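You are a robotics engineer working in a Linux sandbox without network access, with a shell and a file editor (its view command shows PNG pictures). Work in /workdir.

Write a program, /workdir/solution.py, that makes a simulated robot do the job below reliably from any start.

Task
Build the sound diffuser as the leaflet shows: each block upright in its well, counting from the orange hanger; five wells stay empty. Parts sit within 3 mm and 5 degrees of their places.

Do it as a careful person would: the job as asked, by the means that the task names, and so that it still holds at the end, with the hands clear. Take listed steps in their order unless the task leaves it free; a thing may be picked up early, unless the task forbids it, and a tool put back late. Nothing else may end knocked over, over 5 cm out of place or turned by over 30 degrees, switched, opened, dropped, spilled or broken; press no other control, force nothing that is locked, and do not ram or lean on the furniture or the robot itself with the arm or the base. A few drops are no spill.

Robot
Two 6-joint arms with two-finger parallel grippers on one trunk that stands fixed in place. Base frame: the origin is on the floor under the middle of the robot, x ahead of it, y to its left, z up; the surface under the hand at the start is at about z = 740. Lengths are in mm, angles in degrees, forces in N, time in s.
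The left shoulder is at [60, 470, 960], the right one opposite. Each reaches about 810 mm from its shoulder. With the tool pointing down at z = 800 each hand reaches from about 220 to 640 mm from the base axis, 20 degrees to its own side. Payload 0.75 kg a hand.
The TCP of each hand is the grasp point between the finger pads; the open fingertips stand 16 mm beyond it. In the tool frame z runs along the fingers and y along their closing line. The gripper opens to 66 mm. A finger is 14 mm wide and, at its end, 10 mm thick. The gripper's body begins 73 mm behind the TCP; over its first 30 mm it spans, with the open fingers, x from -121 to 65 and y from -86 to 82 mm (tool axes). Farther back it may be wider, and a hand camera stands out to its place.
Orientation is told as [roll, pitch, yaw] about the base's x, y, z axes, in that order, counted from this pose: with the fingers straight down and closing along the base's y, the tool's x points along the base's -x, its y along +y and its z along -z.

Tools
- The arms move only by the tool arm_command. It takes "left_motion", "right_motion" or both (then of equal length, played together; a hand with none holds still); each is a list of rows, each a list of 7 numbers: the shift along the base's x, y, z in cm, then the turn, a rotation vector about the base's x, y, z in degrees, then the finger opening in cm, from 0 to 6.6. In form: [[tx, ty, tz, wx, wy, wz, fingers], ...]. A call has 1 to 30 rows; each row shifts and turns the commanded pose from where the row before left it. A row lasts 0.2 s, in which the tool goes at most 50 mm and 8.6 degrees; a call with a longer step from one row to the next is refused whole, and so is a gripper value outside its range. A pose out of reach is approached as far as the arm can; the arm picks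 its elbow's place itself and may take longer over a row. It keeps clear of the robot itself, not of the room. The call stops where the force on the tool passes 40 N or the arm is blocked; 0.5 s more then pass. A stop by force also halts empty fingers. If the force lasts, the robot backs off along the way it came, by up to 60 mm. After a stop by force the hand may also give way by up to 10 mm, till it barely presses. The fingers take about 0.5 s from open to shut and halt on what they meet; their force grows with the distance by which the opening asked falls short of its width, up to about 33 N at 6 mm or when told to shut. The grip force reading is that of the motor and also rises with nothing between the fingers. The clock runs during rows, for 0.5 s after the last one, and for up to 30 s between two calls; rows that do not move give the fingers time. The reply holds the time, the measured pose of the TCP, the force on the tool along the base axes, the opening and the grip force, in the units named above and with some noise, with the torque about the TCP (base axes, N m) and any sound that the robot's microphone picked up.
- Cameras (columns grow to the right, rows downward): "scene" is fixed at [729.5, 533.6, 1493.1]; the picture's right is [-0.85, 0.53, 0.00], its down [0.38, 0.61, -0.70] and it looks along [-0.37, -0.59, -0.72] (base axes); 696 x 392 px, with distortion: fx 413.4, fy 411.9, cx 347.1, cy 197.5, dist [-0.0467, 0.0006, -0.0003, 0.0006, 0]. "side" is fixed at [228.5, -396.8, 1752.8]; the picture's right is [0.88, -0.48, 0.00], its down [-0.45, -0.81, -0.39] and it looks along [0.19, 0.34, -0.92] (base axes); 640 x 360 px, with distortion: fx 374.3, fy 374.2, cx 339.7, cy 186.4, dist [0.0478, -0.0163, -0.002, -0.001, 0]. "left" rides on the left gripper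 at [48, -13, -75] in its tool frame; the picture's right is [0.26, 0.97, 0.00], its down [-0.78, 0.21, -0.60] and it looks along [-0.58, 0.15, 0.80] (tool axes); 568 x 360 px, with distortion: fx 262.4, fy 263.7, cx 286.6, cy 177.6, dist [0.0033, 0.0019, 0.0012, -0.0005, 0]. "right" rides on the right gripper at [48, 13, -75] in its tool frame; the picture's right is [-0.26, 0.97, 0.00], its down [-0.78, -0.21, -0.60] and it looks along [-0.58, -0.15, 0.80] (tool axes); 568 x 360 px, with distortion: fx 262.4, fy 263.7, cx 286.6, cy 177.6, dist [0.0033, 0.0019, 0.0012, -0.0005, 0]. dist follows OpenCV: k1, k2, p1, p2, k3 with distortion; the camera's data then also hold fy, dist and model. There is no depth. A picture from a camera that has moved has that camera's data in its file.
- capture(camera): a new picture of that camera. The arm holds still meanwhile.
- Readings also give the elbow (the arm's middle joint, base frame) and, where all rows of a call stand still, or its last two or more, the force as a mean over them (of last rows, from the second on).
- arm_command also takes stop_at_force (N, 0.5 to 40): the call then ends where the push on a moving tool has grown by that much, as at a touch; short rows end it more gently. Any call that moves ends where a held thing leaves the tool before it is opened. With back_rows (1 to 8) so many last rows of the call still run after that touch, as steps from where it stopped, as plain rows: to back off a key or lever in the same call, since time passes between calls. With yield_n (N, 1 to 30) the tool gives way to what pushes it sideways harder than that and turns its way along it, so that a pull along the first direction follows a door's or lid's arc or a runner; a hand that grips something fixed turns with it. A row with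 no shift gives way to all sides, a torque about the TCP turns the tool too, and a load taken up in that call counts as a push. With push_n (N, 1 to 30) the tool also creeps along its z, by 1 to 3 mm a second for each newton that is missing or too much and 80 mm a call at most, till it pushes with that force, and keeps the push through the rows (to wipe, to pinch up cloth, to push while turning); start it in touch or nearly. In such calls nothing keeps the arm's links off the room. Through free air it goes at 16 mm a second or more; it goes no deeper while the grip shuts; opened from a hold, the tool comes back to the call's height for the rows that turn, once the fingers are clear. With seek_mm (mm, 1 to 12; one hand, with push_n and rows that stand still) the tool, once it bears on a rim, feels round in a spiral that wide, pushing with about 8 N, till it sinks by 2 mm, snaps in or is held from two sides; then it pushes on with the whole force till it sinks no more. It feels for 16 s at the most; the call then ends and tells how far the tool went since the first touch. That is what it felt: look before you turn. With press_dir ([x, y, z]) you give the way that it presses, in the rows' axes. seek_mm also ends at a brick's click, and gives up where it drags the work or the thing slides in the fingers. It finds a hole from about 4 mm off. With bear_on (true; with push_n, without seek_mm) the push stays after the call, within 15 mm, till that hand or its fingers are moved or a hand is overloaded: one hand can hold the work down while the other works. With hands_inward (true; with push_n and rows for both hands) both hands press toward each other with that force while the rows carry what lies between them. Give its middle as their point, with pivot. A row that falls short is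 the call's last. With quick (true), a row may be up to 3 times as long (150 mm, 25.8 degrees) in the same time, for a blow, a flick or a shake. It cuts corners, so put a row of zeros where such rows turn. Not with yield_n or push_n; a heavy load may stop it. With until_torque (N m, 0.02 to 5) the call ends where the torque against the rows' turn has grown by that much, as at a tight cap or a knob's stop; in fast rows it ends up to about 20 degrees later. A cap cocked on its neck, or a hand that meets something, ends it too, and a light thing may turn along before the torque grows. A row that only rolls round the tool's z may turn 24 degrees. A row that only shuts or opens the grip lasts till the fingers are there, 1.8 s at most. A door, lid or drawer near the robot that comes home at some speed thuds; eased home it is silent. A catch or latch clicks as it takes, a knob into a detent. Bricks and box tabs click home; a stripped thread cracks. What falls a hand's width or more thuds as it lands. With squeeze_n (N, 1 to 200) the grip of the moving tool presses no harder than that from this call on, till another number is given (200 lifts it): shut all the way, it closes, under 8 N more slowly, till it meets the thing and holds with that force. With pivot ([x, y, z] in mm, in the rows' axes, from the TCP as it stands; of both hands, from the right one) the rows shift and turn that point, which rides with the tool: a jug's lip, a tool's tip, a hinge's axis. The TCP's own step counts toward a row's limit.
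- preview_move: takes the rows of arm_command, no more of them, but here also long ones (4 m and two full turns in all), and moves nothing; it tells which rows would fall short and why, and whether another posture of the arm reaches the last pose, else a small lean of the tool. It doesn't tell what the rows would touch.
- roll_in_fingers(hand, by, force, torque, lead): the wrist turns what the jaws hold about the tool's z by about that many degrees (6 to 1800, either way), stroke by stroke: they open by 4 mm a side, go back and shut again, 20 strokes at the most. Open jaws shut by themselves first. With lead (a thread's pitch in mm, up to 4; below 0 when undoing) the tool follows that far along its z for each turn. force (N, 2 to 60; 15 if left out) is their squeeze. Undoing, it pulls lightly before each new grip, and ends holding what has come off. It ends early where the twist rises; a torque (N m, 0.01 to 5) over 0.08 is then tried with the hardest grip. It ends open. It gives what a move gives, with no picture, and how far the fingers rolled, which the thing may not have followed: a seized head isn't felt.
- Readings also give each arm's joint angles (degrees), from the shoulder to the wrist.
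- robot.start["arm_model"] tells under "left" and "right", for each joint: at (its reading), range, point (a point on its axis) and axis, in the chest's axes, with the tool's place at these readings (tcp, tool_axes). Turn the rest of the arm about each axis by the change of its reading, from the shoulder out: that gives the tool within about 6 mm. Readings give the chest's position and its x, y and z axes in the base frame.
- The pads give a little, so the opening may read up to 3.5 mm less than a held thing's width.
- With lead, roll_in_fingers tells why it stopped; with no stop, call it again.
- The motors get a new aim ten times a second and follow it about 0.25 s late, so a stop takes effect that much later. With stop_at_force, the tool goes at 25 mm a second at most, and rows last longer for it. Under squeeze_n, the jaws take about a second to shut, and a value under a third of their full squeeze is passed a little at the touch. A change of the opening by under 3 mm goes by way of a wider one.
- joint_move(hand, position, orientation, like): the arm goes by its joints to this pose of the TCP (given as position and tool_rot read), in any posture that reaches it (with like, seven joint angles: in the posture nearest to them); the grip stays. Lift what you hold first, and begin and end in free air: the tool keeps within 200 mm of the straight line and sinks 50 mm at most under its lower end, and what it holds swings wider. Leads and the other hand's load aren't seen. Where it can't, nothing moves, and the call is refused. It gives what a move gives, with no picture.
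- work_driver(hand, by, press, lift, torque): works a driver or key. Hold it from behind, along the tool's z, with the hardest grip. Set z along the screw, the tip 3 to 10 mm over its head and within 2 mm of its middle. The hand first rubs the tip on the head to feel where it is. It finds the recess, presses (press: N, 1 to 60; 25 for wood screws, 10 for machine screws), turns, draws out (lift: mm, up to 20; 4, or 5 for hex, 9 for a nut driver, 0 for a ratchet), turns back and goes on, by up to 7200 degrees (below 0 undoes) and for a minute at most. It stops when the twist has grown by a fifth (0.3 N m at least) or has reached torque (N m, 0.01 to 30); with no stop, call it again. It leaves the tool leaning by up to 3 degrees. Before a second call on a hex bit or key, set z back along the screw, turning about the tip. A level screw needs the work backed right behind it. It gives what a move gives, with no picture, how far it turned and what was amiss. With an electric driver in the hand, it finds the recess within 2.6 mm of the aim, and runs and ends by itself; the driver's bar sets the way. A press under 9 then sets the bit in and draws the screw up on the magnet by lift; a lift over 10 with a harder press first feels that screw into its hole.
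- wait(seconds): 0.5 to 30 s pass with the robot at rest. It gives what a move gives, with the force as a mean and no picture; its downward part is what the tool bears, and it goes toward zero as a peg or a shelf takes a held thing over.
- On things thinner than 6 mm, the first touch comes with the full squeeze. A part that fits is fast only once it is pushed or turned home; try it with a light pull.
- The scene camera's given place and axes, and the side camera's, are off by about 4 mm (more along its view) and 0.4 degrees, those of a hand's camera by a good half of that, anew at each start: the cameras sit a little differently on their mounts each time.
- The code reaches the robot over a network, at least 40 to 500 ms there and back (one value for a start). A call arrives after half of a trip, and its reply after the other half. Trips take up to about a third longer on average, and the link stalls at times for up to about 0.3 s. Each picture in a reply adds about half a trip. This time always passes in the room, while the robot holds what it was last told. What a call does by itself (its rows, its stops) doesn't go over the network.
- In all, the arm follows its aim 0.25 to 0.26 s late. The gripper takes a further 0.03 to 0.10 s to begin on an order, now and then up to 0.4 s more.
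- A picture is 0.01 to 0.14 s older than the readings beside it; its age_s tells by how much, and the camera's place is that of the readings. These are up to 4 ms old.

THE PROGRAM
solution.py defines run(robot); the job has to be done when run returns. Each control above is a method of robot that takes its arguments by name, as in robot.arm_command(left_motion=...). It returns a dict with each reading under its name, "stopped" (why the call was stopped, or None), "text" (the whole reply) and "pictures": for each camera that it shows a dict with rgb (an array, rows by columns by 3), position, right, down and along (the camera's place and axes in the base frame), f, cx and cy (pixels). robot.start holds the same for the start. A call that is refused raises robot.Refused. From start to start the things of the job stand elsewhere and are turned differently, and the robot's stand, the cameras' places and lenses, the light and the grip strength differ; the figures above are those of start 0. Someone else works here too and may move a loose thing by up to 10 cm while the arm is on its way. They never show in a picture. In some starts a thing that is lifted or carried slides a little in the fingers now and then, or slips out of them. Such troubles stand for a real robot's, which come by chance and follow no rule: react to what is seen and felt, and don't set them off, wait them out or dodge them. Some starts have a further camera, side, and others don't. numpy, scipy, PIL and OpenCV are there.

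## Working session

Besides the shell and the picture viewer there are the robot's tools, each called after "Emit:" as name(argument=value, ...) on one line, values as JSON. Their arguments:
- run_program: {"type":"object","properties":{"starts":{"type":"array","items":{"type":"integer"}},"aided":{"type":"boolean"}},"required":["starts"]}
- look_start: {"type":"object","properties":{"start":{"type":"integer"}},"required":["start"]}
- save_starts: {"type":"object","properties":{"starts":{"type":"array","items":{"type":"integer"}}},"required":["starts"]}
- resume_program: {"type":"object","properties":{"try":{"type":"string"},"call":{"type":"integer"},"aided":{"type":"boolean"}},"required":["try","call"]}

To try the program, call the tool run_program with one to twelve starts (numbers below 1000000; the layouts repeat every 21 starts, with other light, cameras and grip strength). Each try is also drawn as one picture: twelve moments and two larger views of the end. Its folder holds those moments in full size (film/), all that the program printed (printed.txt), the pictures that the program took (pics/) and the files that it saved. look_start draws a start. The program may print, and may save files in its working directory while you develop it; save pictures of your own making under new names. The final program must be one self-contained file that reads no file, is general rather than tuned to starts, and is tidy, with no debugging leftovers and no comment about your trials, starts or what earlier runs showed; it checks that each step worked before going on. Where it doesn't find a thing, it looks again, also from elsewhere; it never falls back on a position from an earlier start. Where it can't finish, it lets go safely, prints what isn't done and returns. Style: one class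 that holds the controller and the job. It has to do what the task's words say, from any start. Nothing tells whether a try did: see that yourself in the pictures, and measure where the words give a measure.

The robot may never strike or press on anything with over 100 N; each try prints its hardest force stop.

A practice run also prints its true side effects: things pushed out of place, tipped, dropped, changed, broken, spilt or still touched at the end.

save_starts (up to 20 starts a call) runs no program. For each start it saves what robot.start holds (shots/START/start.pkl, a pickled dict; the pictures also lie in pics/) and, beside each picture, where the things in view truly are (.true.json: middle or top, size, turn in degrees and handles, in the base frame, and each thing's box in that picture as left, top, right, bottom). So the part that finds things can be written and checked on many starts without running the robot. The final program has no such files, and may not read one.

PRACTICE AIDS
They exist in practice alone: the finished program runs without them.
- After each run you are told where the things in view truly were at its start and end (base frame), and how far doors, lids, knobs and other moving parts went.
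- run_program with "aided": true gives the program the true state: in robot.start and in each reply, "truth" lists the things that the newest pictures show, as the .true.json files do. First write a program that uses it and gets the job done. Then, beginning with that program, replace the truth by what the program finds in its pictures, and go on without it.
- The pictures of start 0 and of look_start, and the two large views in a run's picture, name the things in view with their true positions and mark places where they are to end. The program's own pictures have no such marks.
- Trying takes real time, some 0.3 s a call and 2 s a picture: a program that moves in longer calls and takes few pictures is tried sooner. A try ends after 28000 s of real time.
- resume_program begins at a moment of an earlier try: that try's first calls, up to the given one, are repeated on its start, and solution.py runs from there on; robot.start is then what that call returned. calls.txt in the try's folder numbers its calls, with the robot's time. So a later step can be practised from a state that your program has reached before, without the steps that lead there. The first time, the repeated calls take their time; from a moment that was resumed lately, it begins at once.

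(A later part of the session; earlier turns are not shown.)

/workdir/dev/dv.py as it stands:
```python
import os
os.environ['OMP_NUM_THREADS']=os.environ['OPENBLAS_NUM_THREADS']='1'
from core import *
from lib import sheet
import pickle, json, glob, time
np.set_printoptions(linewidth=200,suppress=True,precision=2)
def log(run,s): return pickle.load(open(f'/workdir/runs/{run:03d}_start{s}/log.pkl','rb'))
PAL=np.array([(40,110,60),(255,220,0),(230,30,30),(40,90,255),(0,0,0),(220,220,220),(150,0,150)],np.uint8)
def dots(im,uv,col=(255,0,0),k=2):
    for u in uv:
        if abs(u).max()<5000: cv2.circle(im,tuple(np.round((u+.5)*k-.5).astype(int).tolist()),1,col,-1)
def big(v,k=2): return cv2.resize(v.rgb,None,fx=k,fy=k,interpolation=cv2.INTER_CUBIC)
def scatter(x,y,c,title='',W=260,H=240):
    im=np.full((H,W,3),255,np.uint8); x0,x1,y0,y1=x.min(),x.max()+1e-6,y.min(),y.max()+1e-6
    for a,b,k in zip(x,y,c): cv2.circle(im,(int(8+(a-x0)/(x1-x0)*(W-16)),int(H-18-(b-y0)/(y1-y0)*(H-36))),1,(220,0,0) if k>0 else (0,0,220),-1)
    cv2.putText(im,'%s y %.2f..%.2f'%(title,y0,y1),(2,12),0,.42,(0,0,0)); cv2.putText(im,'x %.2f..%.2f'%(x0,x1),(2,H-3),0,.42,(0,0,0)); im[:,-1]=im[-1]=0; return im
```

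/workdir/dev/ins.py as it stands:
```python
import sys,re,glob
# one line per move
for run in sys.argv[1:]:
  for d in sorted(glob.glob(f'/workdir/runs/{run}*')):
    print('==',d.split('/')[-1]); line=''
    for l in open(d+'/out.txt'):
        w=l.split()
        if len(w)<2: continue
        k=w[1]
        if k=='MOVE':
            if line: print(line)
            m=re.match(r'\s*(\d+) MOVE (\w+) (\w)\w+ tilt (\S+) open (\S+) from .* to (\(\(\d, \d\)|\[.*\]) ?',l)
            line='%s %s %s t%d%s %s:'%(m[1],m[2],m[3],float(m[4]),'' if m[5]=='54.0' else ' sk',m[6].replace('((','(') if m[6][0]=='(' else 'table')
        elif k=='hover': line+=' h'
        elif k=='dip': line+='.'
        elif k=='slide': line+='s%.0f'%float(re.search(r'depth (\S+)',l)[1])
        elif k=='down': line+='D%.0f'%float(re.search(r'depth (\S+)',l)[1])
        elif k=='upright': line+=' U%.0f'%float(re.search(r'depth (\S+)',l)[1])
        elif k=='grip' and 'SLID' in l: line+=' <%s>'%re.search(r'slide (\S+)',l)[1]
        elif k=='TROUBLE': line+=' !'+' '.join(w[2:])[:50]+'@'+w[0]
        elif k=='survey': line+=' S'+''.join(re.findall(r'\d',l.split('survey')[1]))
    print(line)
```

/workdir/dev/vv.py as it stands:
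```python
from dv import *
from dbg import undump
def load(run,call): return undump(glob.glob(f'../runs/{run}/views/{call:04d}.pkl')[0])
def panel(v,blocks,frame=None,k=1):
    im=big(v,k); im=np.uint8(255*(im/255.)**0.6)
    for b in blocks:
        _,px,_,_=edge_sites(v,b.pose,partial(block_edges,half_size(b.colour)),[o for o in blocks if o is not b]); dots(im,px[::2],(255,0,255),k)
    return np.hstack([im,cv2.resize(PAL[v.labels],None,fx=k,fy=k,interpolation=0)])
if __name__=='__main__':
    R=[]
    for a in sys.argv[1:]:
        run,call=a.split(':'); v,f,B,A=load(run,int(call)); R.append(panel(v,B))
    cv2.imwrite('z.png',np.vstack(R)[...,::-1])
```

Emit:
run_program(starts=[22,30,23,24,25,26,27,28])

```text
start 22: the program ran to its end; ended at 1645 s after 818 calls; force stops 0; side effects: none; picture: runs/021_start22/film.png
truly, at the start (base frame, mm): diffuser block middle [338.0, 325.0, 780.0], turned 42.0 degrees; diffuser block middle [562.0, -198.0, 767.0], turned 90.0 degrees; diffuser block middle [443.0, -170.0, 792.0], turned 62.0 degrees; diffuser block middle [296.0, -38.0, 755.0], turned 8.0 degrees; diffuser block middle [429.0, 266.0, 755.0], turned 141.0 degrees; diffuser block middle [646.0, -226.0, 792.0], turned -37.0 degrees; diffuser block middle [618.0, 302.0, 780.0], turned -142.0 degrees; diffuser block middle [488.0, -281.0, 767.0], turned 21.0 degrees; diffuser block middle [343.0, -281.0, 792.0], turned -35.0 degrees; diffuser block middle [645.0, -366.0, 767.0], turned -128.0 degrees; diffuser block middle [314.0, 123.0, 755.0], turned 13.0 degrees; diffuser block middle [549.0, 290.0, 780.0], turned 164.0 degrees; diffuser block middle [669.0, 143.0, 780.0], turned 175.0 degrees; diffuser block middle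 [688.0, 224.0, 755.0], turned -96.0 degrees; diffuser block middle [534.0, -130.0, 767.0], turned -127.0 degrees; diffuser block middle [725.0, -294.0, 792.0], turned 68.0 degrees
truly, at the end (base frame, mm): diffuser block middle [423.0, 63.0, 798.0], turned 89.0 degrees; diffuser block middle [465.0, 62.0, 785.0], turned 0.0 degrees; diffuser block middle [380.0, 22.0, 810.0], turned 89.0 degrees; diffuser block middle [547.0, -66.0, 773.0], turned -1.0 degrees; diffuser block middle [464.0, -22.0, 773.0], turned -1.0 degrees; diffuser block middle [548.0, -23.0, 810.0], turned -91.0 degrees; diffuser block middle [379.0, -20.0, 798.0], turned -91.0 degrees; diffuser block middle [421.0, -21.0, 785.0], turned 89.0 degrees; diffuser block middle [466.0, 104.0, 810.0], turned -91.0 degrees; diffuser block middle [505.0, -65.0, 785.0], turned 179.0 degrees; diffuser block middle [508.0, 103.0, 773.0], turned -1.0 degrees; diffuser block middle [506.0, 19.0, 798.0], turned 90.0 degrees; diffuser block middle [550.0, 102.0, 798.0], turned 179.0 degrees; diffuser block middle [380.0, 64.0, 773.0], turned -92.0 degrees; diffuser block middle [381.0, 106.0, 785.0], turned 88.0 degrees; diffuser block middle [507.0, 61.0, 810.0], turned 179.0 degrees
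Trouble: a yellow block is not where it should be.
The diffuser is complete.

start 30: the program ran to its end; ended at 1580 s after 762 calls; force stops 0; side effects: none; picture: runs/021_start30/film.png
truly, at the start (base frame, mm): diffuser block middle [316.0, -18.0, 780.0], turned -163.0 degrees; diffuser block middle [322.0, -233.0, 767.0], turned 2.0 degrees; diffuser block middle [358.0, -292.0, 792.0], turned 10.0 degrees; diffuser block middle [339.0, 88.0, 755.0], turned 41.0 degrees; diffuser block middle [333.0, 158.0, 755.0], turned 19.0 degrees; diffuser block middle [555.0, -364.0, 792.0], turned 169.0 degrees; diffuser block middle [365.0, 247.0, 780.0], turned 124.0 degrees; diffuser block middle [405.0, -232.0, 767.0], turned 7.0 degrees; diffuser block middle [668.0, -204.0, 792.0], turned 173.0 degrees; diffuser block middle [529.0, -268.0, 767.0], turned -126.0 degrees; diffuser block middle [583.0, 230.0, 755.0], turned -128.0 degrees; diffuser block middle [436.0, 253.0, 780.0], turned -49.0 degrees; diffuser block middle [584.0, 163.0, 780.0], turned 89.0 degrees; diffuser block middle [316.0, -90.0, 755.0], turned -64.0 degrees; diffuser block middle [592.0, -422.0, 767.0], turned 90.0 degrees; diffuser block middle [520.0, -449.0, 792.0], turned 46.0 degrees
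truly, at the end (base frame, mm): diffuser block middle [507.0, -80.0, 798.0], turned 90.0 degrees; diffuser block middle [549.0, -80.0, 785.0], turned 0.0 degrees; diffuser block middle [549.0, -123.0, 810.0], turned 0.0 degrees; diffuser block middle [548.0, -164.0, 773.0], turned 0.0 degrees; diffuser block middle [380.0, -38.0, 773.0], turned -90.0 degrees; diffuser block middle [506.0, -38.0, 810.0], turned -90.0 degrees; diffuser block middle [464.0, -164.0, 798.0], turned -90.0 degrees; diffuser block middle [380.0, 5.0, 785.0], turned 180.0 degrees; diffuser block middle [465.0, 4.0, 810.0], turned 180.0 degrees; diffuser block middle [422.0, -121.0, 785.0], turned 0.0 degrees; diffuser block middle [507.0, 4.0, 773.0], turned -91.0 degrees; diffuser block middle [380.0, -122.0, 798.0], turned 180.0 degrees; diffuser block middle [422.0, -38.0, 798.0], turned 0.0 degrees; diffuser block middle [464.0, -122.0, 773.0], turned 0.0 degrees; diffuser block middle [506.0, -165.0, 785.0], turned 0.0 degrees; diffuser block middle [422.0, -165.0, 810.0], turned 0.0 degrees
The diffuser is complete.

start 23: the program ran to its end; ended at 1771 s after 779 calls; force stops 0; side effects: none; picture: runs/021_start23/film.png
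truly, at the start (base frame, mm): diffuser block middle [310.0, -117.0, 780.0], turned -120.0 degrees; diffuser block middle [432.0, -408.0, 767.0], turned 74.0 degrees; diffuser block middle [359.0, -452.0, 792.0], turned -4.0 degrees; diffuser block middle [427.0, 47.0, 755.0], turned 98.0 degrees; diffuser block middle [570.0, 128.0, 755.0], turned -55.0 degrees; diffuser block middle [655.0, -247.0, 792.0], turned -151.0 degrees; diffuser block middle [373.0, 140.0, 780.0], turned 167.0 degrees; diffuser block middle [306.0, -29.0, 767.0], turned 93.0 degrees; diffuser block middle [459.0, -340.0, 792.0], turned -120.0 degrees; diffuser block middle [551.0, -367.0, 767.0], turned -94.0 degrees; diffuser block middle [586.0, 198.0, 755.0], turned -108.0 degrees; diffuser block middle [549.0, 50.0, 780.0], turned 87.0 degrees; diffuser block middle [350.0, 42.0, 780.0], turned -163.0 degrees; diffuser block middle [449.0, 129.0, 755.0], turned -73.0 degrees; diffuser block middle [605.0, -312.0, 767.0], turned -94.0 degrees; diffuser block middle [342.0, -303.0, 792.0], turned -175.0 degrees
truly, at the end (base frame, mm): diffuser block middle [423.0, -87.0, 798.0], turned 179.0 degrees; diffuser block middle [504.0, -215.0, 785.0], turned -1.0 degrees; diffuser block middle [420.0, -214.0, 810.0], turned -1.0 degrees; diffuser block middle [507.0, -47.0, 773.0], turned -2.0 degrees; diffuser block middle [421.0, -130.0, 773.0], turned -91.0 degrees; diffuser block middle [378.0, -129.0, 810.0], turned -91.0 degrees; diffuser block middle [506.0, -131.0, 798.0], turned 89.0 degrees; diffuser block middle [420.0, -171.0, 785.0], turned 89.0 degrees; diffuser block middle [466.0, -45.0, 810.0], turned 179.0 degrees; diffuser block middle [464.0, -87.0, 785.0], turned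 179.0 degrees; diffuser block middle [380.0, -87.0, 773.0], turned -91.0 degrees; diffuser block middle [462.0, -215.0, 798.0], turned -91.0 degrees; diffuser block middle [549.0, -47.0, 798.0], turned 89.0 degrees; diffuser block middle [546.0, -216.0, 773.0], turned 179.0 degrees; diffuser block middle [548.0, -131.0, 785.0], turned -91.0 degrees; diffuser block middle [546.0, -175.0, 810.0], turned 179.0 degrees
Trouble: the left arm fell short: stopped in row 10 (left hand): the held thing left the tool; the commanded pose is now the measured one.
The diffuser is complete.

start 24: the program ran to its end; ended at 1860 s after 876 calls; force stops 0; side effects: none; picture: runs/021_start24/film.png
truly, at the start (base frame, mm): diffuser block middle [629.0, 250.0, 780.0], turned 130.0 degrees; diffuser block middle [553.0, -206.0, 767.0], turned -85.0 degrees; diffuser block middle [385.0, -294.0, 792.0], turned -9.0 degrees; diffuser block middle [469.0, 168.0, 755.0], turned -147.0 degrees; diffuser block middle [315.0, -29.0, 755.0], turned -158.0 degrees; diffuser block middle [482.0, -289.0, 792.0], turned -156.0 degrees; diffuser block middle [301.0, 75.0, 780.0], turned -13.0 degrees; diffuser block middle [435.0, -219.0, 767.0], turned 17.0 degrees; diffuser block middle [315.0, -109.0, 792.0], turned -82.0 degrees; diffuser block middle [684.0, -80.0, 767.0], turned -1.0 degrees; diffuser block middle [366.0, 154.0, 755.0], turned 153.0 degrees; diffuser block middle [495.0, 250.0, 780.0], turned -135.0 degrees; diffuser block middle [595.0, 122.0, 780.0], turned -10.0 degrees; diffuser block middle [352.0, 309.0, 755.0], turned 178.0 degrees; diffuser block middle [618.0, -314.0, 767.0], turned -48.0 degrees; diffuser block middle [489.0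, -387.0, 792.0], turned -55.0 degrees
truly, at the end (base frame, mm): diffuser block middle [550.0, 51.0, 798.0], turned 179.0 degrees; diffuser block middle [421.0, -73.0, 785.0], turned -1.0 degrees; diffuser block middle [421.0, -115.0, 810.0], turned -1.0 degrees; diffuser block middle [507.0, 53.0, 773.0], turned 179.0 degrees; diffuser block middle [547.0, -116.0, 773.0], turned -1.0 degrees; diffuser block middle [466.0, 53.0, 810.0], turned 89.0 degrees; diffuser block middle [506.0, -32.0, 798.0], turned -91.0 degrees; diffuser block middle [464.0, 11.0, 785.0], turned 180.0 degrees; diffuser block middle [379.0, -31.0, 810.0], turned -1.0 degrees; diffuser block middle [381.0, 54.0, 785.0], turned 89.0 degrees; diffuser block middle [422.0, -31.0, 773.0], turned 179.0 degrees; diffuser block middle [463.0, -116.0, 798.0], turned 89.0 degrees; diffuser block middle [422.0, 12.0, 798.0], turned -1.0 degrees; diffuser block middle [463.0, -73.0, 773.0], turned 179.0 degrees; diffuser block middle [548.0, -32.0, 785.0], turned -1.0 degrees; diffuser block middle [547.0, -75.0, 810.0], turned -91.0 degrees
Trouble: the black block is not seated.
The diffuser is complete.

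start 25: the program ran to its end; ended at 1529 s after 802 calls; force stops 0; side effects: none; picture: runs/021_start25/film.png
truly, at the start (base frame, mm): diffuser block middle [522.0, 297.0, 780.0], turned -53.0 degrees; diffuser block middle [311.0, -56.0, 767.0], turned 61.0 degrees; diffuser block middle [460.0, -152.0, 792.0], turned -27.0 degrees; diffuser block middle [347.0, 314.0, 755.0], turned -124.0 degrees; diffuser block middle [421.0, 217.0, 755.0], turned -45.0 degrees; diffuser block middle [331.0, -173.0, 792.0], turned 24.0 degrees; diffuser block middle [435.0, 301.0, 780.0], turned 14.0 degrees; diffuser block middle [562.0, -243.0, 767.0], turned 112.0 degrees; diffuser block middle [328.0, -245.0, 792.0], turned 72.0 degrees; diffuser block middle [658.0, -144.0, 767.0], turned -77.0 degrees; diffuser block middle [317.0, 134.0, 755.0], turned 79.0 degrees; diffuser block middle [349.0, 205.0, 780.0], turned -103.0 degrees; diffuser block middle [661.0, 115.0, 780.0], turned -83.0 degrees; diffuser block middle [643.0, 271.0, 755.0], turned -125.0 degrees; diffuser block middle [411.0, -224.0, 767.0], turned 73.0 degrees; diffuser block middle [553.0, -128.0, 792.0], turned -7.0 degrees
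truly, at the end (base frame, mm): diffuser block middle [549.0, 104.0, 798.0], turned 0.0 degrees; diffuser block middle [548.0, 19.0, 785.0], turned 180.0 degrees; diffuser block middle [464.0, 104.0, 810.0], turned -1.0 degrees; diffuser block middle [547.0, -64.0, 773.0], turned -91.0 degrees; diffuser block middle [421.0, 21.0, 773.0], turned -1.0 degrees; diffuser block middle [506.0, 62.0, 810.0], turned -1.0 degrees; diffuser block middle [505.0, 20.0, 798.0], turned -1.0 degrees; diffuser block middle [421.0, -21.0, 785.0], turned 179.0 degrees; diffuser block middle [379.0, 21.0, 810.0], turned 90.0 degrees; diffuser block middle [505.0, -64.0, 785.0], turned -91.0 degrees; diffuser block middle [379.0, 63.0, 773.0], turned -1.0 degrees; diffuser block middle [421.0, 64.0, 798.0], turned -91.0 degrees; diffuser block middle [379.0, -21.0, 798.0], turned -1.0 degrees; diffuser block middle [506.0, 104.0, 773.0], turned -91.0 degrees; diffuser block middle [463.0, 62.0, 785.0], turned 89.0 degrees; diffuser block middle [547.0, -23.0, 810.0], turned 0.0 degrees
The diffuser is complete.

start 26: the program ran to its end; ended at 1550 s after 773 calls; force stops 0; side effects: none; picture: runs/021_start26/film.png
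truly, at the start (base frame, mm): diffuser block middle [426.0, 144.0, 780.0], turned -135.0 degrees; diffuser block middle [530.0, -293.0, 767.0], turned 104.0 degrees; diffuser block middle [417.0, -408.0, 792.0], turned 136.0 degrees; diffuser block middle [322.0, -66.0, 755.0], turned -10.0 degrees; diffuser block middle [624.0, 189.0, 755.0], turned 31.0 degrees; diffuser block middle [719.0, -332.0, 792.0], turned 90.0 degrees; diffuser block middle [353.0, 203.0, 780.0], turned 141.0 degrees; diffuser block middle [690.0, -454.0, 767.0], turned -146.0 degrees; diffuser block middle [589.0, -381.0, 792.0], turned 65.0 degrees; diffuser block middle [402.0, -312.0, 767.0], turned 0.0 degrees; diffuser block middle [458.0, 30.0, 755.0], turned 43.0 degrees; diffuser block middle [546.0, 71.0, 780.0], turned 27.0 degrees; diffuser block middle [315.0, 115.0, 780.0], turned 102.0 degrees; diffuser block middle [355.0, 35.0, 755.0], turned -144.0 degrees; diffuser block middle [343.0, -392.0, 767.0], turned -43.0 degrees; diffuser block middle [796.0, -351.0, 792.0], turned -81.0 degrees
truly, at the end (base frame, mm): diffuser block middle [379.0, -172.0, 798.0], turned 180.0 degrees; diffuser block middle [465.0, -88.0, 785.0], turned 89.0 degrees; diffuser block middle [508.0, -88.0, 810.0], turned 179.0 degrees; diffuser block middle [548.0, -215.0, 773.0], turned 89.0 degrees; diffuser block middle [464.0, -172.0, 773.0], turned 179.0 degrees; diffuser block middle [549.0, -173.0, 810.0], turned 179.0 degrees; diffuser block middle [506.0, -131.0, 798.0], turned -1.0 degrees; diffuser block middle [381.0, -44.0, 785.0], turned -91.0 degrees; diffuser block middle [421.0, -214.0, 810.0], turned 90.0 degrees; diffuser block middle [422.0, -171.0, 785.0], turned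 -1.0 degrees; diffuser block middle [380.0, -87.0, 773.0], turned 90.0 degrees; diffuser block middle [550.0, -46.0, 798.0], turned -1.0 degrees; diffuser block middle [463.0, -215.0, 798.0], turned 89.0 degrees; diffuser block middle [507.0, -46.0, 773.0], turned 89.0 degrees; diffuser block middle [549.0, -131.0, 785.0], turned 0.0 degrees; diffuser block middle [380.0, -130.0, 810.0], turned -91.0 degrees
The diffuser is complete.

start 27: the program ran to its end; ended at 1562 s after 788 calls; force stops 0; side effects: none; picture: runs/021_start27/film.png
truly, at the start (base frame, mm): diffuser block middle [310.0, 73.0, 780.0], turned -25.0 degrees; diffuser block middle [706.0, -363.0, 767.0], turned -94.0 degrees; diffuser block middle [303.0, -61.0, 792.0], turned -1.0 degrees; diffuser block middle [312.0, 185.0, 755.0], turned -32.0 degrees; diffuser block middle [468.0, 305.0, 755.0], turned -92.0 degrees; diffuser block middle [489.0, -356.0, 792.0], turned -34.0 degrees; diffuser block middle [380.0, 173.0, 780.0], turned -59.0 degrees; diffuser block middle [340.0, -194.0, 767.0], turned -70.0 degrees; diffuser block middle [349.0, -368.0, 792.0], turned -98.0 degrees; diffuser block middle [647.0, -24.0, 767.0], turned -105.0 degrees; diffuser block middle [337.0, 266.0, 755.0], turned -164.0 degrees; diffuser block middle [463.0, 182.0, 780.0], turned -135.0 degrees; diffuser block middle [662.0, 195.0, 780.0], turned 84.0 degrees; diffuser block middle [665.0, -87.0, 755.0], turned 167.0 degrees; diffuser block middle [405.0, -255.0, 767.0], turned 16.0 degrees; diffuser block middle [341.0, -278.0, 792.0], turned -70.0 degrees
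truly, at the end (base frame, mm): diffuser block middle [506.0, -31.0, 798.0], turned -91.0 degrees; diffuser block middle [549.0, -31.0, 785.0], turned -91.0 degrees; diffuser block middle [507.0, 12.0, 810.0], turned 0.0 degrees; diffuser block middle [422.0, -29.0, 773.0], turned -91.0 degrees; diffuser block middle [507.0, 54.0, 773.0], turned -90.0 degrees; diffuser block middle [421.0, -114.0, 810.0], turned -1.0 degrees; diffuser block middle [463.0, -114.0, 798.0], turned -91.0 degrees; diffuser block middle [505.0, -115.0, 785.0], turned 179.0 degrees; diffuser block middle [380.0, -29.0, 810.0], turned -1.0 degrees; diffuser block middle [422.0, -71.0, 785.0], turned -1.0 degrees; diffuser block middle [463.0, -72.0, 773.0], turned 179.0 degrees; diffuser block middle [379.0, -71.0, 798.0], turned 179.0 degrees; diffuser block middle [549.0, 53.0, 798.0], turned 89.0 degrees; diffuser block middle [548.0, -115.0, 773.0], turned 179.0 degrees; diffuser block middle [381.0, 56.0, 785.0], turned 89.0 degrees; diffuser block middle [465.0, 54.0, 810.0], turned -1.0 degrees
The diffuser is complete.

start 28: the program ran to its end; ended at 1611 s after 769 calls; force stops 0; side effects: none; picture: runs/021_start28/film.png
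truly, at the start (base frame, mm): diffuser block middle [311.0, 53.0, 780.0], turned -163.0 degrees; diffuser block middle [489.0, -244.0, 767.0], turned 25.0 degrees; diffuser block middle [344.0, -408.0, 792.0], turned 73.0 degrees; diffuser block middle [316.0, -93.0, 755.0], turned 98.0 degrees; diffuser block middle [612.0, 71.0, 755.0], turned 157.0 degrees; diffuser block middle [408.0, -259.0, 792.0], turned 2.0 degrees; diffuser block middle [403.0, 122.0, 780.0], turned -8.0 degrees; diffuser block middle [322.0, -215.0, 767.0], turned -179.0 degrees; diffuser block middle [609.0, -308.0, 792.0], turned -82.0 degrees; diffuser block middle [545.0, -462.0, 767.0], turned 14.0 degrees; diffuser block middle [302.0, 159.0, 755.0], turned 113.0 degrees; diffuser block middle [375.0, 192.0, 780.0], turned -59.0 degrees; diffuser block middle [712.0, 214.0, 780.0], turned -178.0 degrees; diffuser block middle [478.0, 157.0, 755.0], turned -12.0 degrees; diffuser block middle [528.0, -355.0, 767.0], turned 50.0 degrees; diffuser block middle [737.0, -390.0, 792.0], turned -98.0 degrees
truly, at the end (base frame, mm): diffuser block middle [506.0, -80.0, 798.0], turned 90.0 degrees; diffuser block middle [380.0, 4.0, 785.0], turned 0.0 degrees; diffuser block middle [421.0, -164.0, 810.0], turned 90.0 degrees; diffuser block middle [548.0, -165.0, 773.0], turned 89.0 degrees; diffuser block middle [463.0, -123.0, 773.0], turned 0.0 degrees; diffuser block middle [465.0, 4.0, 810.0], turned -1.0 degrees; diffuser block middle [464.0, -164.0, 798.0], turned -90.0 degrees; diffuser block middle [422.0, -122.0, 785.0], turned -91.0 degrees; diffuser block middle [507.0, -39.0, 810.0], turned 0.0 degrees; diffuser block middle [549.0, -80.0, 785.0], turned -1.0 degrees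; diffuser block middle [422.0, -80.0, 773.0], turned 90.0 degrees; diffuser block middle [379.0, -122.0, 798.0], turned 180.0 degrees; diffuser block middle [549.0, 4.0, 798.0], turned 180.0 degrees; diffuser block middle [507.0, 3.0, 773.0], turned 0.0 degrees; diffuser block middle [505.0, -165.0, 785.0], turned 89.0 degrees; diffuser block middle [380.0, -80.0, 810.0], turned 0.0 degrees
The diffuser is complete.
```

```bash
cd /workdir/dev; python ins.py 021 | cut -c1-200
```

```text
== 021_start22
 S5555
94 yellow r t25 (0, 4): h..s8 U8
116 yellow l t30 (2, 3): !a yellow block is not where it should be@123 S5555
182 yellow l t30 (2, 3): h..s7D9 U10
207 yellow l t10 (1, 0): <2.7> h..s8 U10
233 blue l t15 table:
250 yellow l t35 (3, 2): h..s6D10 U10
278 blue l t5 table:
295 yellow l t30 (4, 1): h.s5D9 U9
319 red l t45 (0, 2): h...s3D7 U7
348 red r t10 (3, 3): h.s7 U10
373 red r t20 (1, 4): h..s7 U11
397 red r t52 (2, 1): h...s11 U8
423 red r t10 table:
442 red l t5 (4, 0): h.s4D8 U11
467 blue l t35 (1, 2): h..s12 U11
492 blue l t40 table:
509 blue l t25 (0, 0): h.s6D9 U11
533 blue l t5 (3, 1): h..s7 U11
557 blue l t40 (2, 4): h...s8 U9
584 blue l t20 (4, 3): h..s11 U11
609 black r t50 table:
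629 black r t45 (0, 3): <3.1> h h....s8 U7
667 black r t5 (3, 4): h...s8 U10
692 black r t45 (1, 1): <2.2> <2.8> h....s11 U10
724 black r t15 (4, 2): <2.7> h.s5D9 U10
748 black r t5 table:
764 black l t20 (2, 0): h.s4D12 U11
== 021_start23
 S5555
94 yellow r t40 (1, 0): h.s2D3 h.s8 U9
126 yellow l t5 table:
146 yellow r t25 (0, 4): h.s6D9 U10
171 yellow l t25 (4, 1): h..s7 U9
198 yellow l t15 table:
215 yellow r t20 (3, 2): h.s4D8 U10
241 blue r t55 table:
259 yellow l t52 sk table: !the left arm fell short: stopped in row 10 (left h@270 S5555
330 yellow l t45 sk table:
348 yellow r t25 (2, 3): h.s4D8 U10
375 red r t0 (3, 3): <3.3> h.s5D8 U9
400 red r t15 (0, 2): h.s4D11 U11
424 red r t5 (2, 1): h..s7D8 U10
449 red r t-5 (1, 4): h..s4D7 U10
474 red r t20 (4, 0): <5.6> h.s4D9 U11
497 blue r t35 (0, 0): h..s8 U9
522 blue r t0 (3, 1): h..s5D10 U10
547 blue r t0 (2, 4): h..s4D9 U10
572 blue r t35 (1, 2): h.s4D10 U11
596 blue r t45 sk (4, 3): <2.4> <3.6> h.s4D9 U10
624 black r t20 (1, 1): h..s5D7 U8
650 black r t0 (3, 4): h..s4D8 U10
678 black r t20 (2, 0): h..s10 U11
702 black r t15 (0, 3): h..s6D7 U11
727 black r t25 (4, 2): <3.4> h.s4D7 U9
== 021_start24
 S5555
94 yellow l t20 (1, 0): h.s8 U8
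117 yellow r t15 (0, 4): h..s6D9 U10
146 yellow l t20 (3, 2): h h..s7D11 U9
186 yellow l t0 table:
204 yellow r t40 (2, 3): <2.4> h..s9 U9
230 blue l t25 table:
251 yellow l t45 sk table:
270 yellow l t0 (4, 1): h..s8 U8
296 red r t35 (0, 2): h..s6D10 U10
323 red r t5 (3, 3): h.s4D8 U10
347 red r t25 (2, 1): h..s11 U12
372 red r t40 (1, 4): h..s5D9 U11
396 red r t50 sk table:
413 red l t0 (4, 0): h.s2D5D9 U9
446 blue l t35 (0, 0): h..s9 U9
469 blue r t30 (1, 2): h...s9 U12
498 blue l t20 (3, 1): h.s6D7D10 U11
529 blue l t10 table:
547 blue r t0 (2, 4): h....s6D8 U11
579 blue l t45 (4, 3): <2.3> h.... <2.6> h <2.9> <2.7> h.s5D9 U9
636 black r t40 (1, 1): h..s12 U7
663 black r t0 (3, 4): h h..s3D8 U8 !the black block is not seated@700 S5555
759 black r t30 (0, 3): h.s6D8 U8
790 black r t50 (2, 0): <3.6> h.s13 U13
819 black r t5 (4, 2): h.s7 U11
== 021_start25
 S5555
94 yellow l t0 table:
112 black r t25 table:
131 yellow r t25 (0, 4): h..s11 U11
156 yellow l t45 sk (2, 3): h....s8 U11
187 yellow l t15 (1, 0): h..s7D10 U12
216 yellow l t5 (3, 2): h..s4D10 U12
246 blue l t0 table:
263 yellow l t0 (4, 1): h.s4D8 U9
286 red l t40 (0, 2): h..s11 U10
312 red r t10 (3, 3): h..s8 U10
338 red r t35 (1, 4): h..s7D10 U11
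364 red r t5 table:
381 red l t10 (2, 1): h..s5D7 U9
409 red r t10 table:
428 red l t5 (4, 0): h.s4D8 U10
454 blue l t30 (1, 2): h.s4D2D12 U10
488 blue l t25 (0, 0): h.s6D6D10 U11
513 blue l t40 (2, 4): h.s8 U12
536 blue l t5 (3, 1): h.s7D7 U11
560 blue l t52 sk (4, 3): <2.6> h...s4D12 U10
589 black r t45 (0, 3): <3.0> <2.8> h h..s9 U8
630 black r t10 (3, 4): h..s6D10 U10
655 black l t40 (1, 1): h..s5D13 U12
684 black r t20 (4, 2): h.s5D7 U11
714 black r t0 table:
731 black l t30 (2, 0): h....s4D6 <2.9> h..s5D7 U8
== 021_start26
 S5555
94 yellow r t25 (1, 0): h..s5D8 U9
119 yellow r t5 (0, 4): h..s4D5D5 h...s7 U8
162 yellow r t25 (4, 1): h h.s7D9 U10
193 black r t35 table:
211 yellow r t45 (3, 2): h...s8 U11
236 yellow l t30 table:
257 yellow r t0 (2, 3): h..s6D9 U10
284 red r t0 (3, 3): h..s5D8 U10
308 red r t15 (0, 2): h..s6D8 U11
339 red r t10 (2, 1): h.s4D10 U10
363 red r t0 (1, 4): h..s4D8 U10
389 red r t20 (4, 0): h.s4D8 U10
412 blue r t50 (0, 0): <3.1> <2.2> h..s7 U11
438 blue l t45 (3, 1): <2.2> <2.2> h.s9 U10
465 blue l t5 table:
483 blue r t0 (2, 4): h.s4D7 U11
509 blue l t0 table:
528 blue r t10 (1, 2): h.s4D8 U11
558 blue l t0 table:
577 blue r t5 (4, 3): h.s4D9 U10
603 black r t25 (1, 1): h..s6D8 U10
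629 black r t5 (3, 4): h..s3D7 U10
656 black r t30 (2, 0): h..s8 U11
683 black r t35 (0, 3): <2.0> h.s10 U11
710 black r t50 (4, 2): <3.2> <2.3> h...s5D9 U10
== 021_start27
 S5555
94 yellow l t20 (1, 0): h..s6D8 U8
120 yellow l t-5 table:
137 red r t55 sk table:
158 yellow r t45 sk table: <2.5>
180 yellow r t15 (0, 4): h..s7 U9
203 yellow l t10 (3, 2): h.s7 U7
229 yellow r t40 (2, 3): <3.6> h..s3D4D5 h.s8 U10
269 blue l t20 table:
288 yellow l t40 table:
305 yellow l t5 (4, 1): h..s5D9 U9
329 red r t35 (0, 2): h.s4D10 U10
356 red r t0 (3, 3): h..s5D10 U10
380 red r t25 (2, 1): h.s3D4D12 U11
408 red r t5 (1, 4): h.s7D8 U9
434 red r t10 (4, 0): h..s11 U9
458 blue l t35 (0, 0): h h.s7 U9
489 blue r t25 (1, 2): <3.7> <3.0> h..s12 U11
517 blue l t15 (3, 1): h...s6D8 U11
551 blue r t45 sk (2, 4): <2.2> h h.s2D7 U10
585 blue l t25 (4, 3): h....s4D8 U10
617 black r t0 (3, 4): h...s5D8 U11
648 black l t35 (1, 1): h..s5D6D6D13 U12
678 black r t30 (0, 3): h.s7D8 U9
703 black r t52 (2, 0): h..s11 U10
733 black r t5 (4, 2): h.s5D9 U11
== 021_start28
 S5555
94 yellow l t35 (1, 0): h....s9 U9
128 red r t-10 table:
147 yellow r t45 sk table: <2.6>
167 yellow r t10 (0, 4): h.s5D9 U9
192 yellow r t5 (4, 1): h.s7 U10
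215 yellow l t15 table:
235 yellow l t45 sk table:
256 yellow l t-5 table:
273 yellow r t25 (2, 3): h.s5D8 U11
302 yellow r t15 sk (3, 2): h.s5D9 U11
325 red r t25 (0, 2): h..s9 U12
349 red r t0 (3, 3): h.s7D8 U10
372 red r t20 (2, 1): <4.3> h..s4D7D10 U8
404 red r t15 (4, 0): h.s6D8 U11
428 red r t-10 (1, 4): h..s8 U10
453 blue l t45 (0, 0): <2.2> <3.0> h h....s13 U8
493 blue r t25 (1, 2): <2.4> h..s6D8 U10
522 blue l t30 (3, 1): <3.4> h..s6D7 U10
550 blue r t40 (2, 4): h h.s8 U11
581 blue l t40 (4, 3): h.s6D10 U12
606 black r t35 (1, 1): <4.2> h..s8 U8
634 black r t0 (3, 4): h.s5D9 U10
658 black r t35 (2, 0): h.s12 U11
684 black r t25 (0, 3): h..s5D8 U9
713 black r t40 (4, 2): h.s5D9 U8
== 021_start30
 S5555
94 yellow l t30 (1, 0): <3.3> h h..s9 U8
129 yellow r t20 (0, 4): h..s5D10 U11
155 yellow l t-15 (4, 1): <2.0> h..s7D9 U9
186 blue r t0 table:
206 yellow r t5 (2, 3): h..s5D9 U11
231 blue l t20 table:
250 yellow l t30 (3, 2): <2.4> h..s7 U12
275 red r t0 (3, 3): h..s4D8 U11
302 red r t25 (0, 2): h..s7 U11
327 red r t10 (2, 1): h...s4D7 U11
357 red r t5 (4, 0): <4.7> h.s5D8 U11
382 black r t0 table:
399 red r t5 (1, 4): <4.8> h..s5D9 U10
426 blue r t45 (0, 0): <2.4> h h..s7 U8
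459 blue r t20 (1, 2): h..s7D11 U11
485 blue l t25 (3, 1): h...s5D9 U10
515 blue l t0 table:
534 blue r t20 (2, 4): h.s5D10 U10
559 blue l t40 (4, 3): h..s7 U11
586 black r t30 (1, 1): <2.3> h..s7 U8
615 black r t0 (3, 4): h.s5D9 U10
638 black r t40 (2, 0): h..s5D10 U12
668 black r t20 (0, 3): h..s5D9 U10
698 black l t55 (4, 2): <7.3> <2.6> h.s10 U12
```

View /workdir/runs/021_start23/film.png

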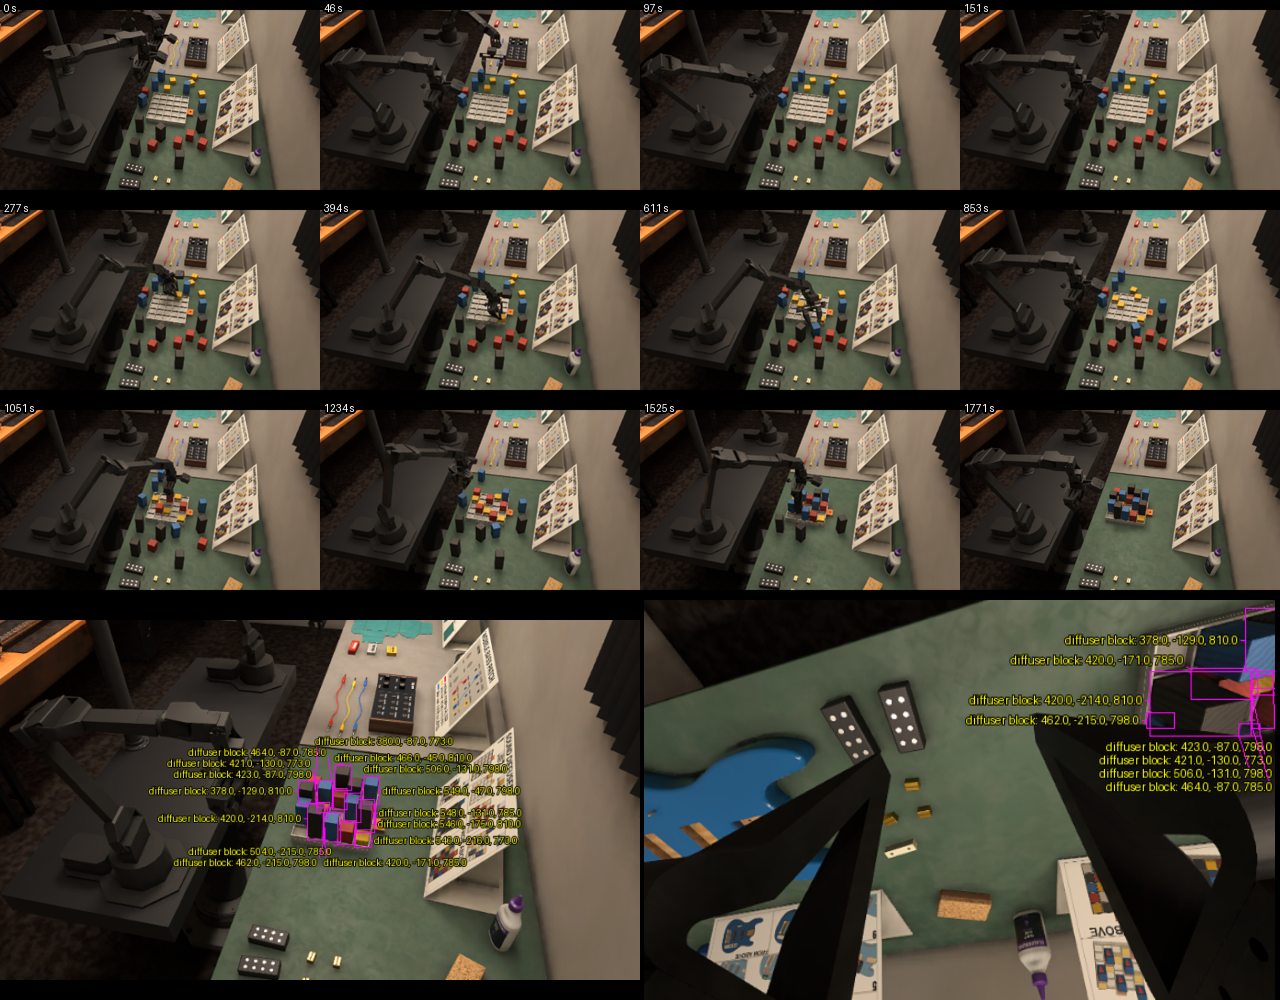

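```bash
cd /workdir/dev; awk '$1>=116 && $1<=123' ../runs/021_start22/out.txt | cut -c1-200; grep -m1 -n "MOVE" <(awk '$1>=180' ../runs/021_start22/out.txt) | cut -c1-200; echo; awk '$1>=259 && $1<=271' ../runs/021_start23/out.txt | cut -c1-250; awk '$1>=300 && $1<=345' ../runs/021_start23/out.txt | grep -v "found \(red\|blue\|black\)"| cut -c1-200; echo; awk '$1>=686 && $1<=722' ../runs/021_start24/out.txt | grep -v "inspect \(red\|blue\|yel\)" | cut -c1-200; python vv.py 021_start22:123 021_start24:700 021_start23:269 || ls ../runs/021_start23/views | grep "02[67]"
```

```text
 116   confirm [ 0.3  0.5 -0.1  0.3 -0.  -0.1] 58 60 0.83
 116 MOVE yellow left tilt 30.0 open 54.0 from [434. 270.] 51 to ((2, 3), array([-1, -1])) -90 cost 0.7
 121   strangers 1 0 474
 123   confirm [0. 0. 0. 0. 0. 0.] 0 65 0.00
 123 TROUBLE a yellow block is not where it should be
30: 182 MOVE yellow left tilt 30.0 open 54.0 from [439. 190.] 49 to ((2, 3), array([-1, -1])) -90 cost 0.7

 259   confirm [-0.3  0.4 -0.7  0.  -0.   0. ] 57 65 1.00
 259 MOVE yellow left tilt 52.5 open 59.0 from [645.  29.] -61 to [452.  32.] -121 cost 6.7
 264   strangers 0 0 0
 266   confirm [-0.6  0.6  0.4 -0.  -0.   0.8] 52 65 1.00
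 267    settle [ 0.5 -0.3  2.7] [-0.2 -0.4 -0.1] F [-10.    6.2   6.1]
 269   gripped 37.1 lies [ 1.9  1.5  3.5  0.1 -0.4  0.2] fit [ 2.1 -0.5  0.7 -0.1 -0.   0.1] 27 52
 270 TEXT arm_command stopped in row 10 (left hand): the held thing left the tool; the commanded pose is now the measured one | ["left joints allow a turn about the tool's z of: [120.0, -220.0]", 'stopped in row 10 (left hand): the held thing left th
 270 TROUBLE the left arm fell short: stopped in row 10 (left hand): the held thing left the tool; the commanded pose is now the measured one
 330   found yellow [689.1 128.8 755.4] [ 0. -0.  1.] [296   0] True
 330   found yellow [689.2 128.7 755.3] [ 0. -0.  1.] [0 0] False
 330   found yellow [ 781.2 -106.   754.5] [0. 0. 1.] [ 55 235] True
 330 survey [5, 5, 5, 5]
 330 MOVE yellow left tilt 45.0 open 59.0 from [692. 129.] -1 to [468.  32.] -104 cost 4.0
 332   strangers 0 0 229
 334   confirm [-0.  -0.6 -0.5 -0.  -0.   0.3] 43 57 1.00
 335    settle [ 0.6 -0.3  0.9] [-0.1 -0.3  0.2] F [-10.7   8.8   4.7]
 337   gripped 37.3 lies [ 2.4 -1.5  1.5 -0.2 -0.1  0.1] fit [ 1.7  0.6 -1.2  0.  -0.6 -0.2] 44 52
 341   grip [-1.4 -0.3  0.4  0.1 -0.4 -0.2] 49 52 1.00 0 slide 1.6  
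 341   strangers 0 0 0
 342    settle [ 0.   0.1 -0.5] [0.  0.2 0.2] F [-8.2  5.9  2.6]
 343   grip [-0.3 -0.1  0.   0.1 -3.  -0. ] 43 52 1.00 1 slide 1.1  
 344   set down [ 0.2  1.   2.5  0.4 -3.1  0.1] F [-4.4  3.   3.4]
 345   set down [ 0.3  0.9  0.2  0.4 -3.2  0.3] F [-7.3  6.3  5.6]

 687    settle [ 2.3 -0.5  2.5] [ 0.1 -0.  -0.4] F [-2.2  0.2 -4.8]
 688    settle [1.7 0.8 2.3] [ 0.1 -0.3  0.1] F [10.5  7.8  0.6]
 689   grip [-0.  -0.  -0.  -0.1 -0.  -0. ] 100 108 1.00 0 slide 0.1  
 690    low back [-1.6 -1.2] depth -49.9 rot [ 0.  -0.1 -0.1] F [1.6 0.4 2.4]
 691    low back [-0. -0.] depth -14.0 rot [ 0.3 -0.2 -0. ] F [-0.2  0.7  3.7]
 692    hover back [3.  2.7] depth -6.8 rot [-6.1 -6.  -0. ] F [1.1 0.1 2. ]
 693    dip back [2.5 2.2] depth 1.5 rot [-6.  -6.   0.1] F [0.9 1.2 2.6]
 694    dip back [2.  3.1] depth 3.0 rot [-6.1 -5.9  0.1] F [2.3 1.1 3.1]
 695    slide back [2.2 1.9] depth 3.3 rot [-6.2 -6.5 -0.8] F [ 2.  -0.1  4.8]
 696    down back [ 0.3 -0.9] depth 7.7 rot [-5.9 -6.5 -0.6] F [-0.8 -3.8  3.3]
 697    upright back [ 0.4 -1.4] depth 8.4 rot [-0.3 -0.6 -0.3] F [-6.1 -5.  -0.4]
 700   confirm [-1.8  4.1 -0.6  4.4  4.1 -0.9] 78 96 1.00
 700 TROUBLE the black block is not seated
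 706   frame [0.3 0.2 0.1] 43 45 [0.2 0.1 0.1]
 706   outline 0 0
```

View /workdir/dev/z.png

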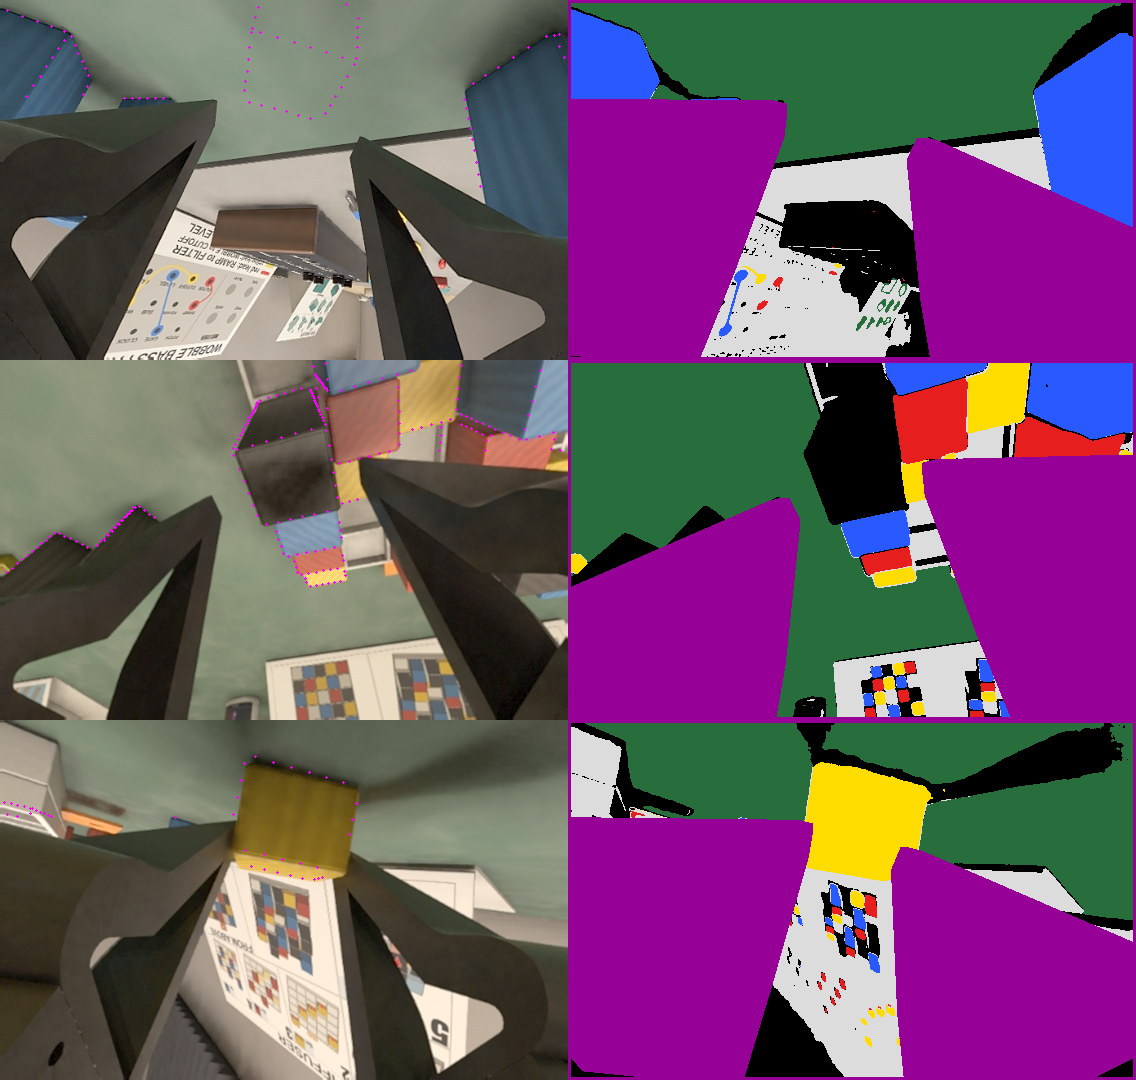

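```bash
cd /workdir/dev; awk '$1>=700 && $1<=730' ../runs/021_start24/out.txt | grep "inspect black" | cut -c1-200; grep -n "^ *27[01]\|^270\|^271" ../runs/021_start23/calls.txt | cut -c1-300; grep "TEXT" ../runs/021_start23/out.txt | cut -c250-900; grep -h " confirm" ../runs/021_*/out.txt | wc -l
```

```text
 724   inspect black (0, 3) [ 1.  -0.4  3.1  2.6  0.8 -1.4] 84 597 0.05  
 724   inspect black (1, 1) [ 0.2 -0.8 -0.9 -0.5 -0.3 -0.1] 540 610 0.94 WAS IS
 724   inspect black (2, 0) [-0.7 -0.8 -0.1  0.6  1.3  0.2] 170 757 0.06  
 724   inspect black (3, 4) [ 1.  -0.2 -0.9 -0.3 -0.4  0. ] 287 348 1.00 WAS IS
 724   inspect black (4, 2) [ 1.2  0.3  1.5 -2.5 -2.6 -2. ] 205 808 0.17  
270:270 647.5 s arm_command
271:271 649.2 s arm_command
he tool; the commanded pose is now the measured one']
402
```

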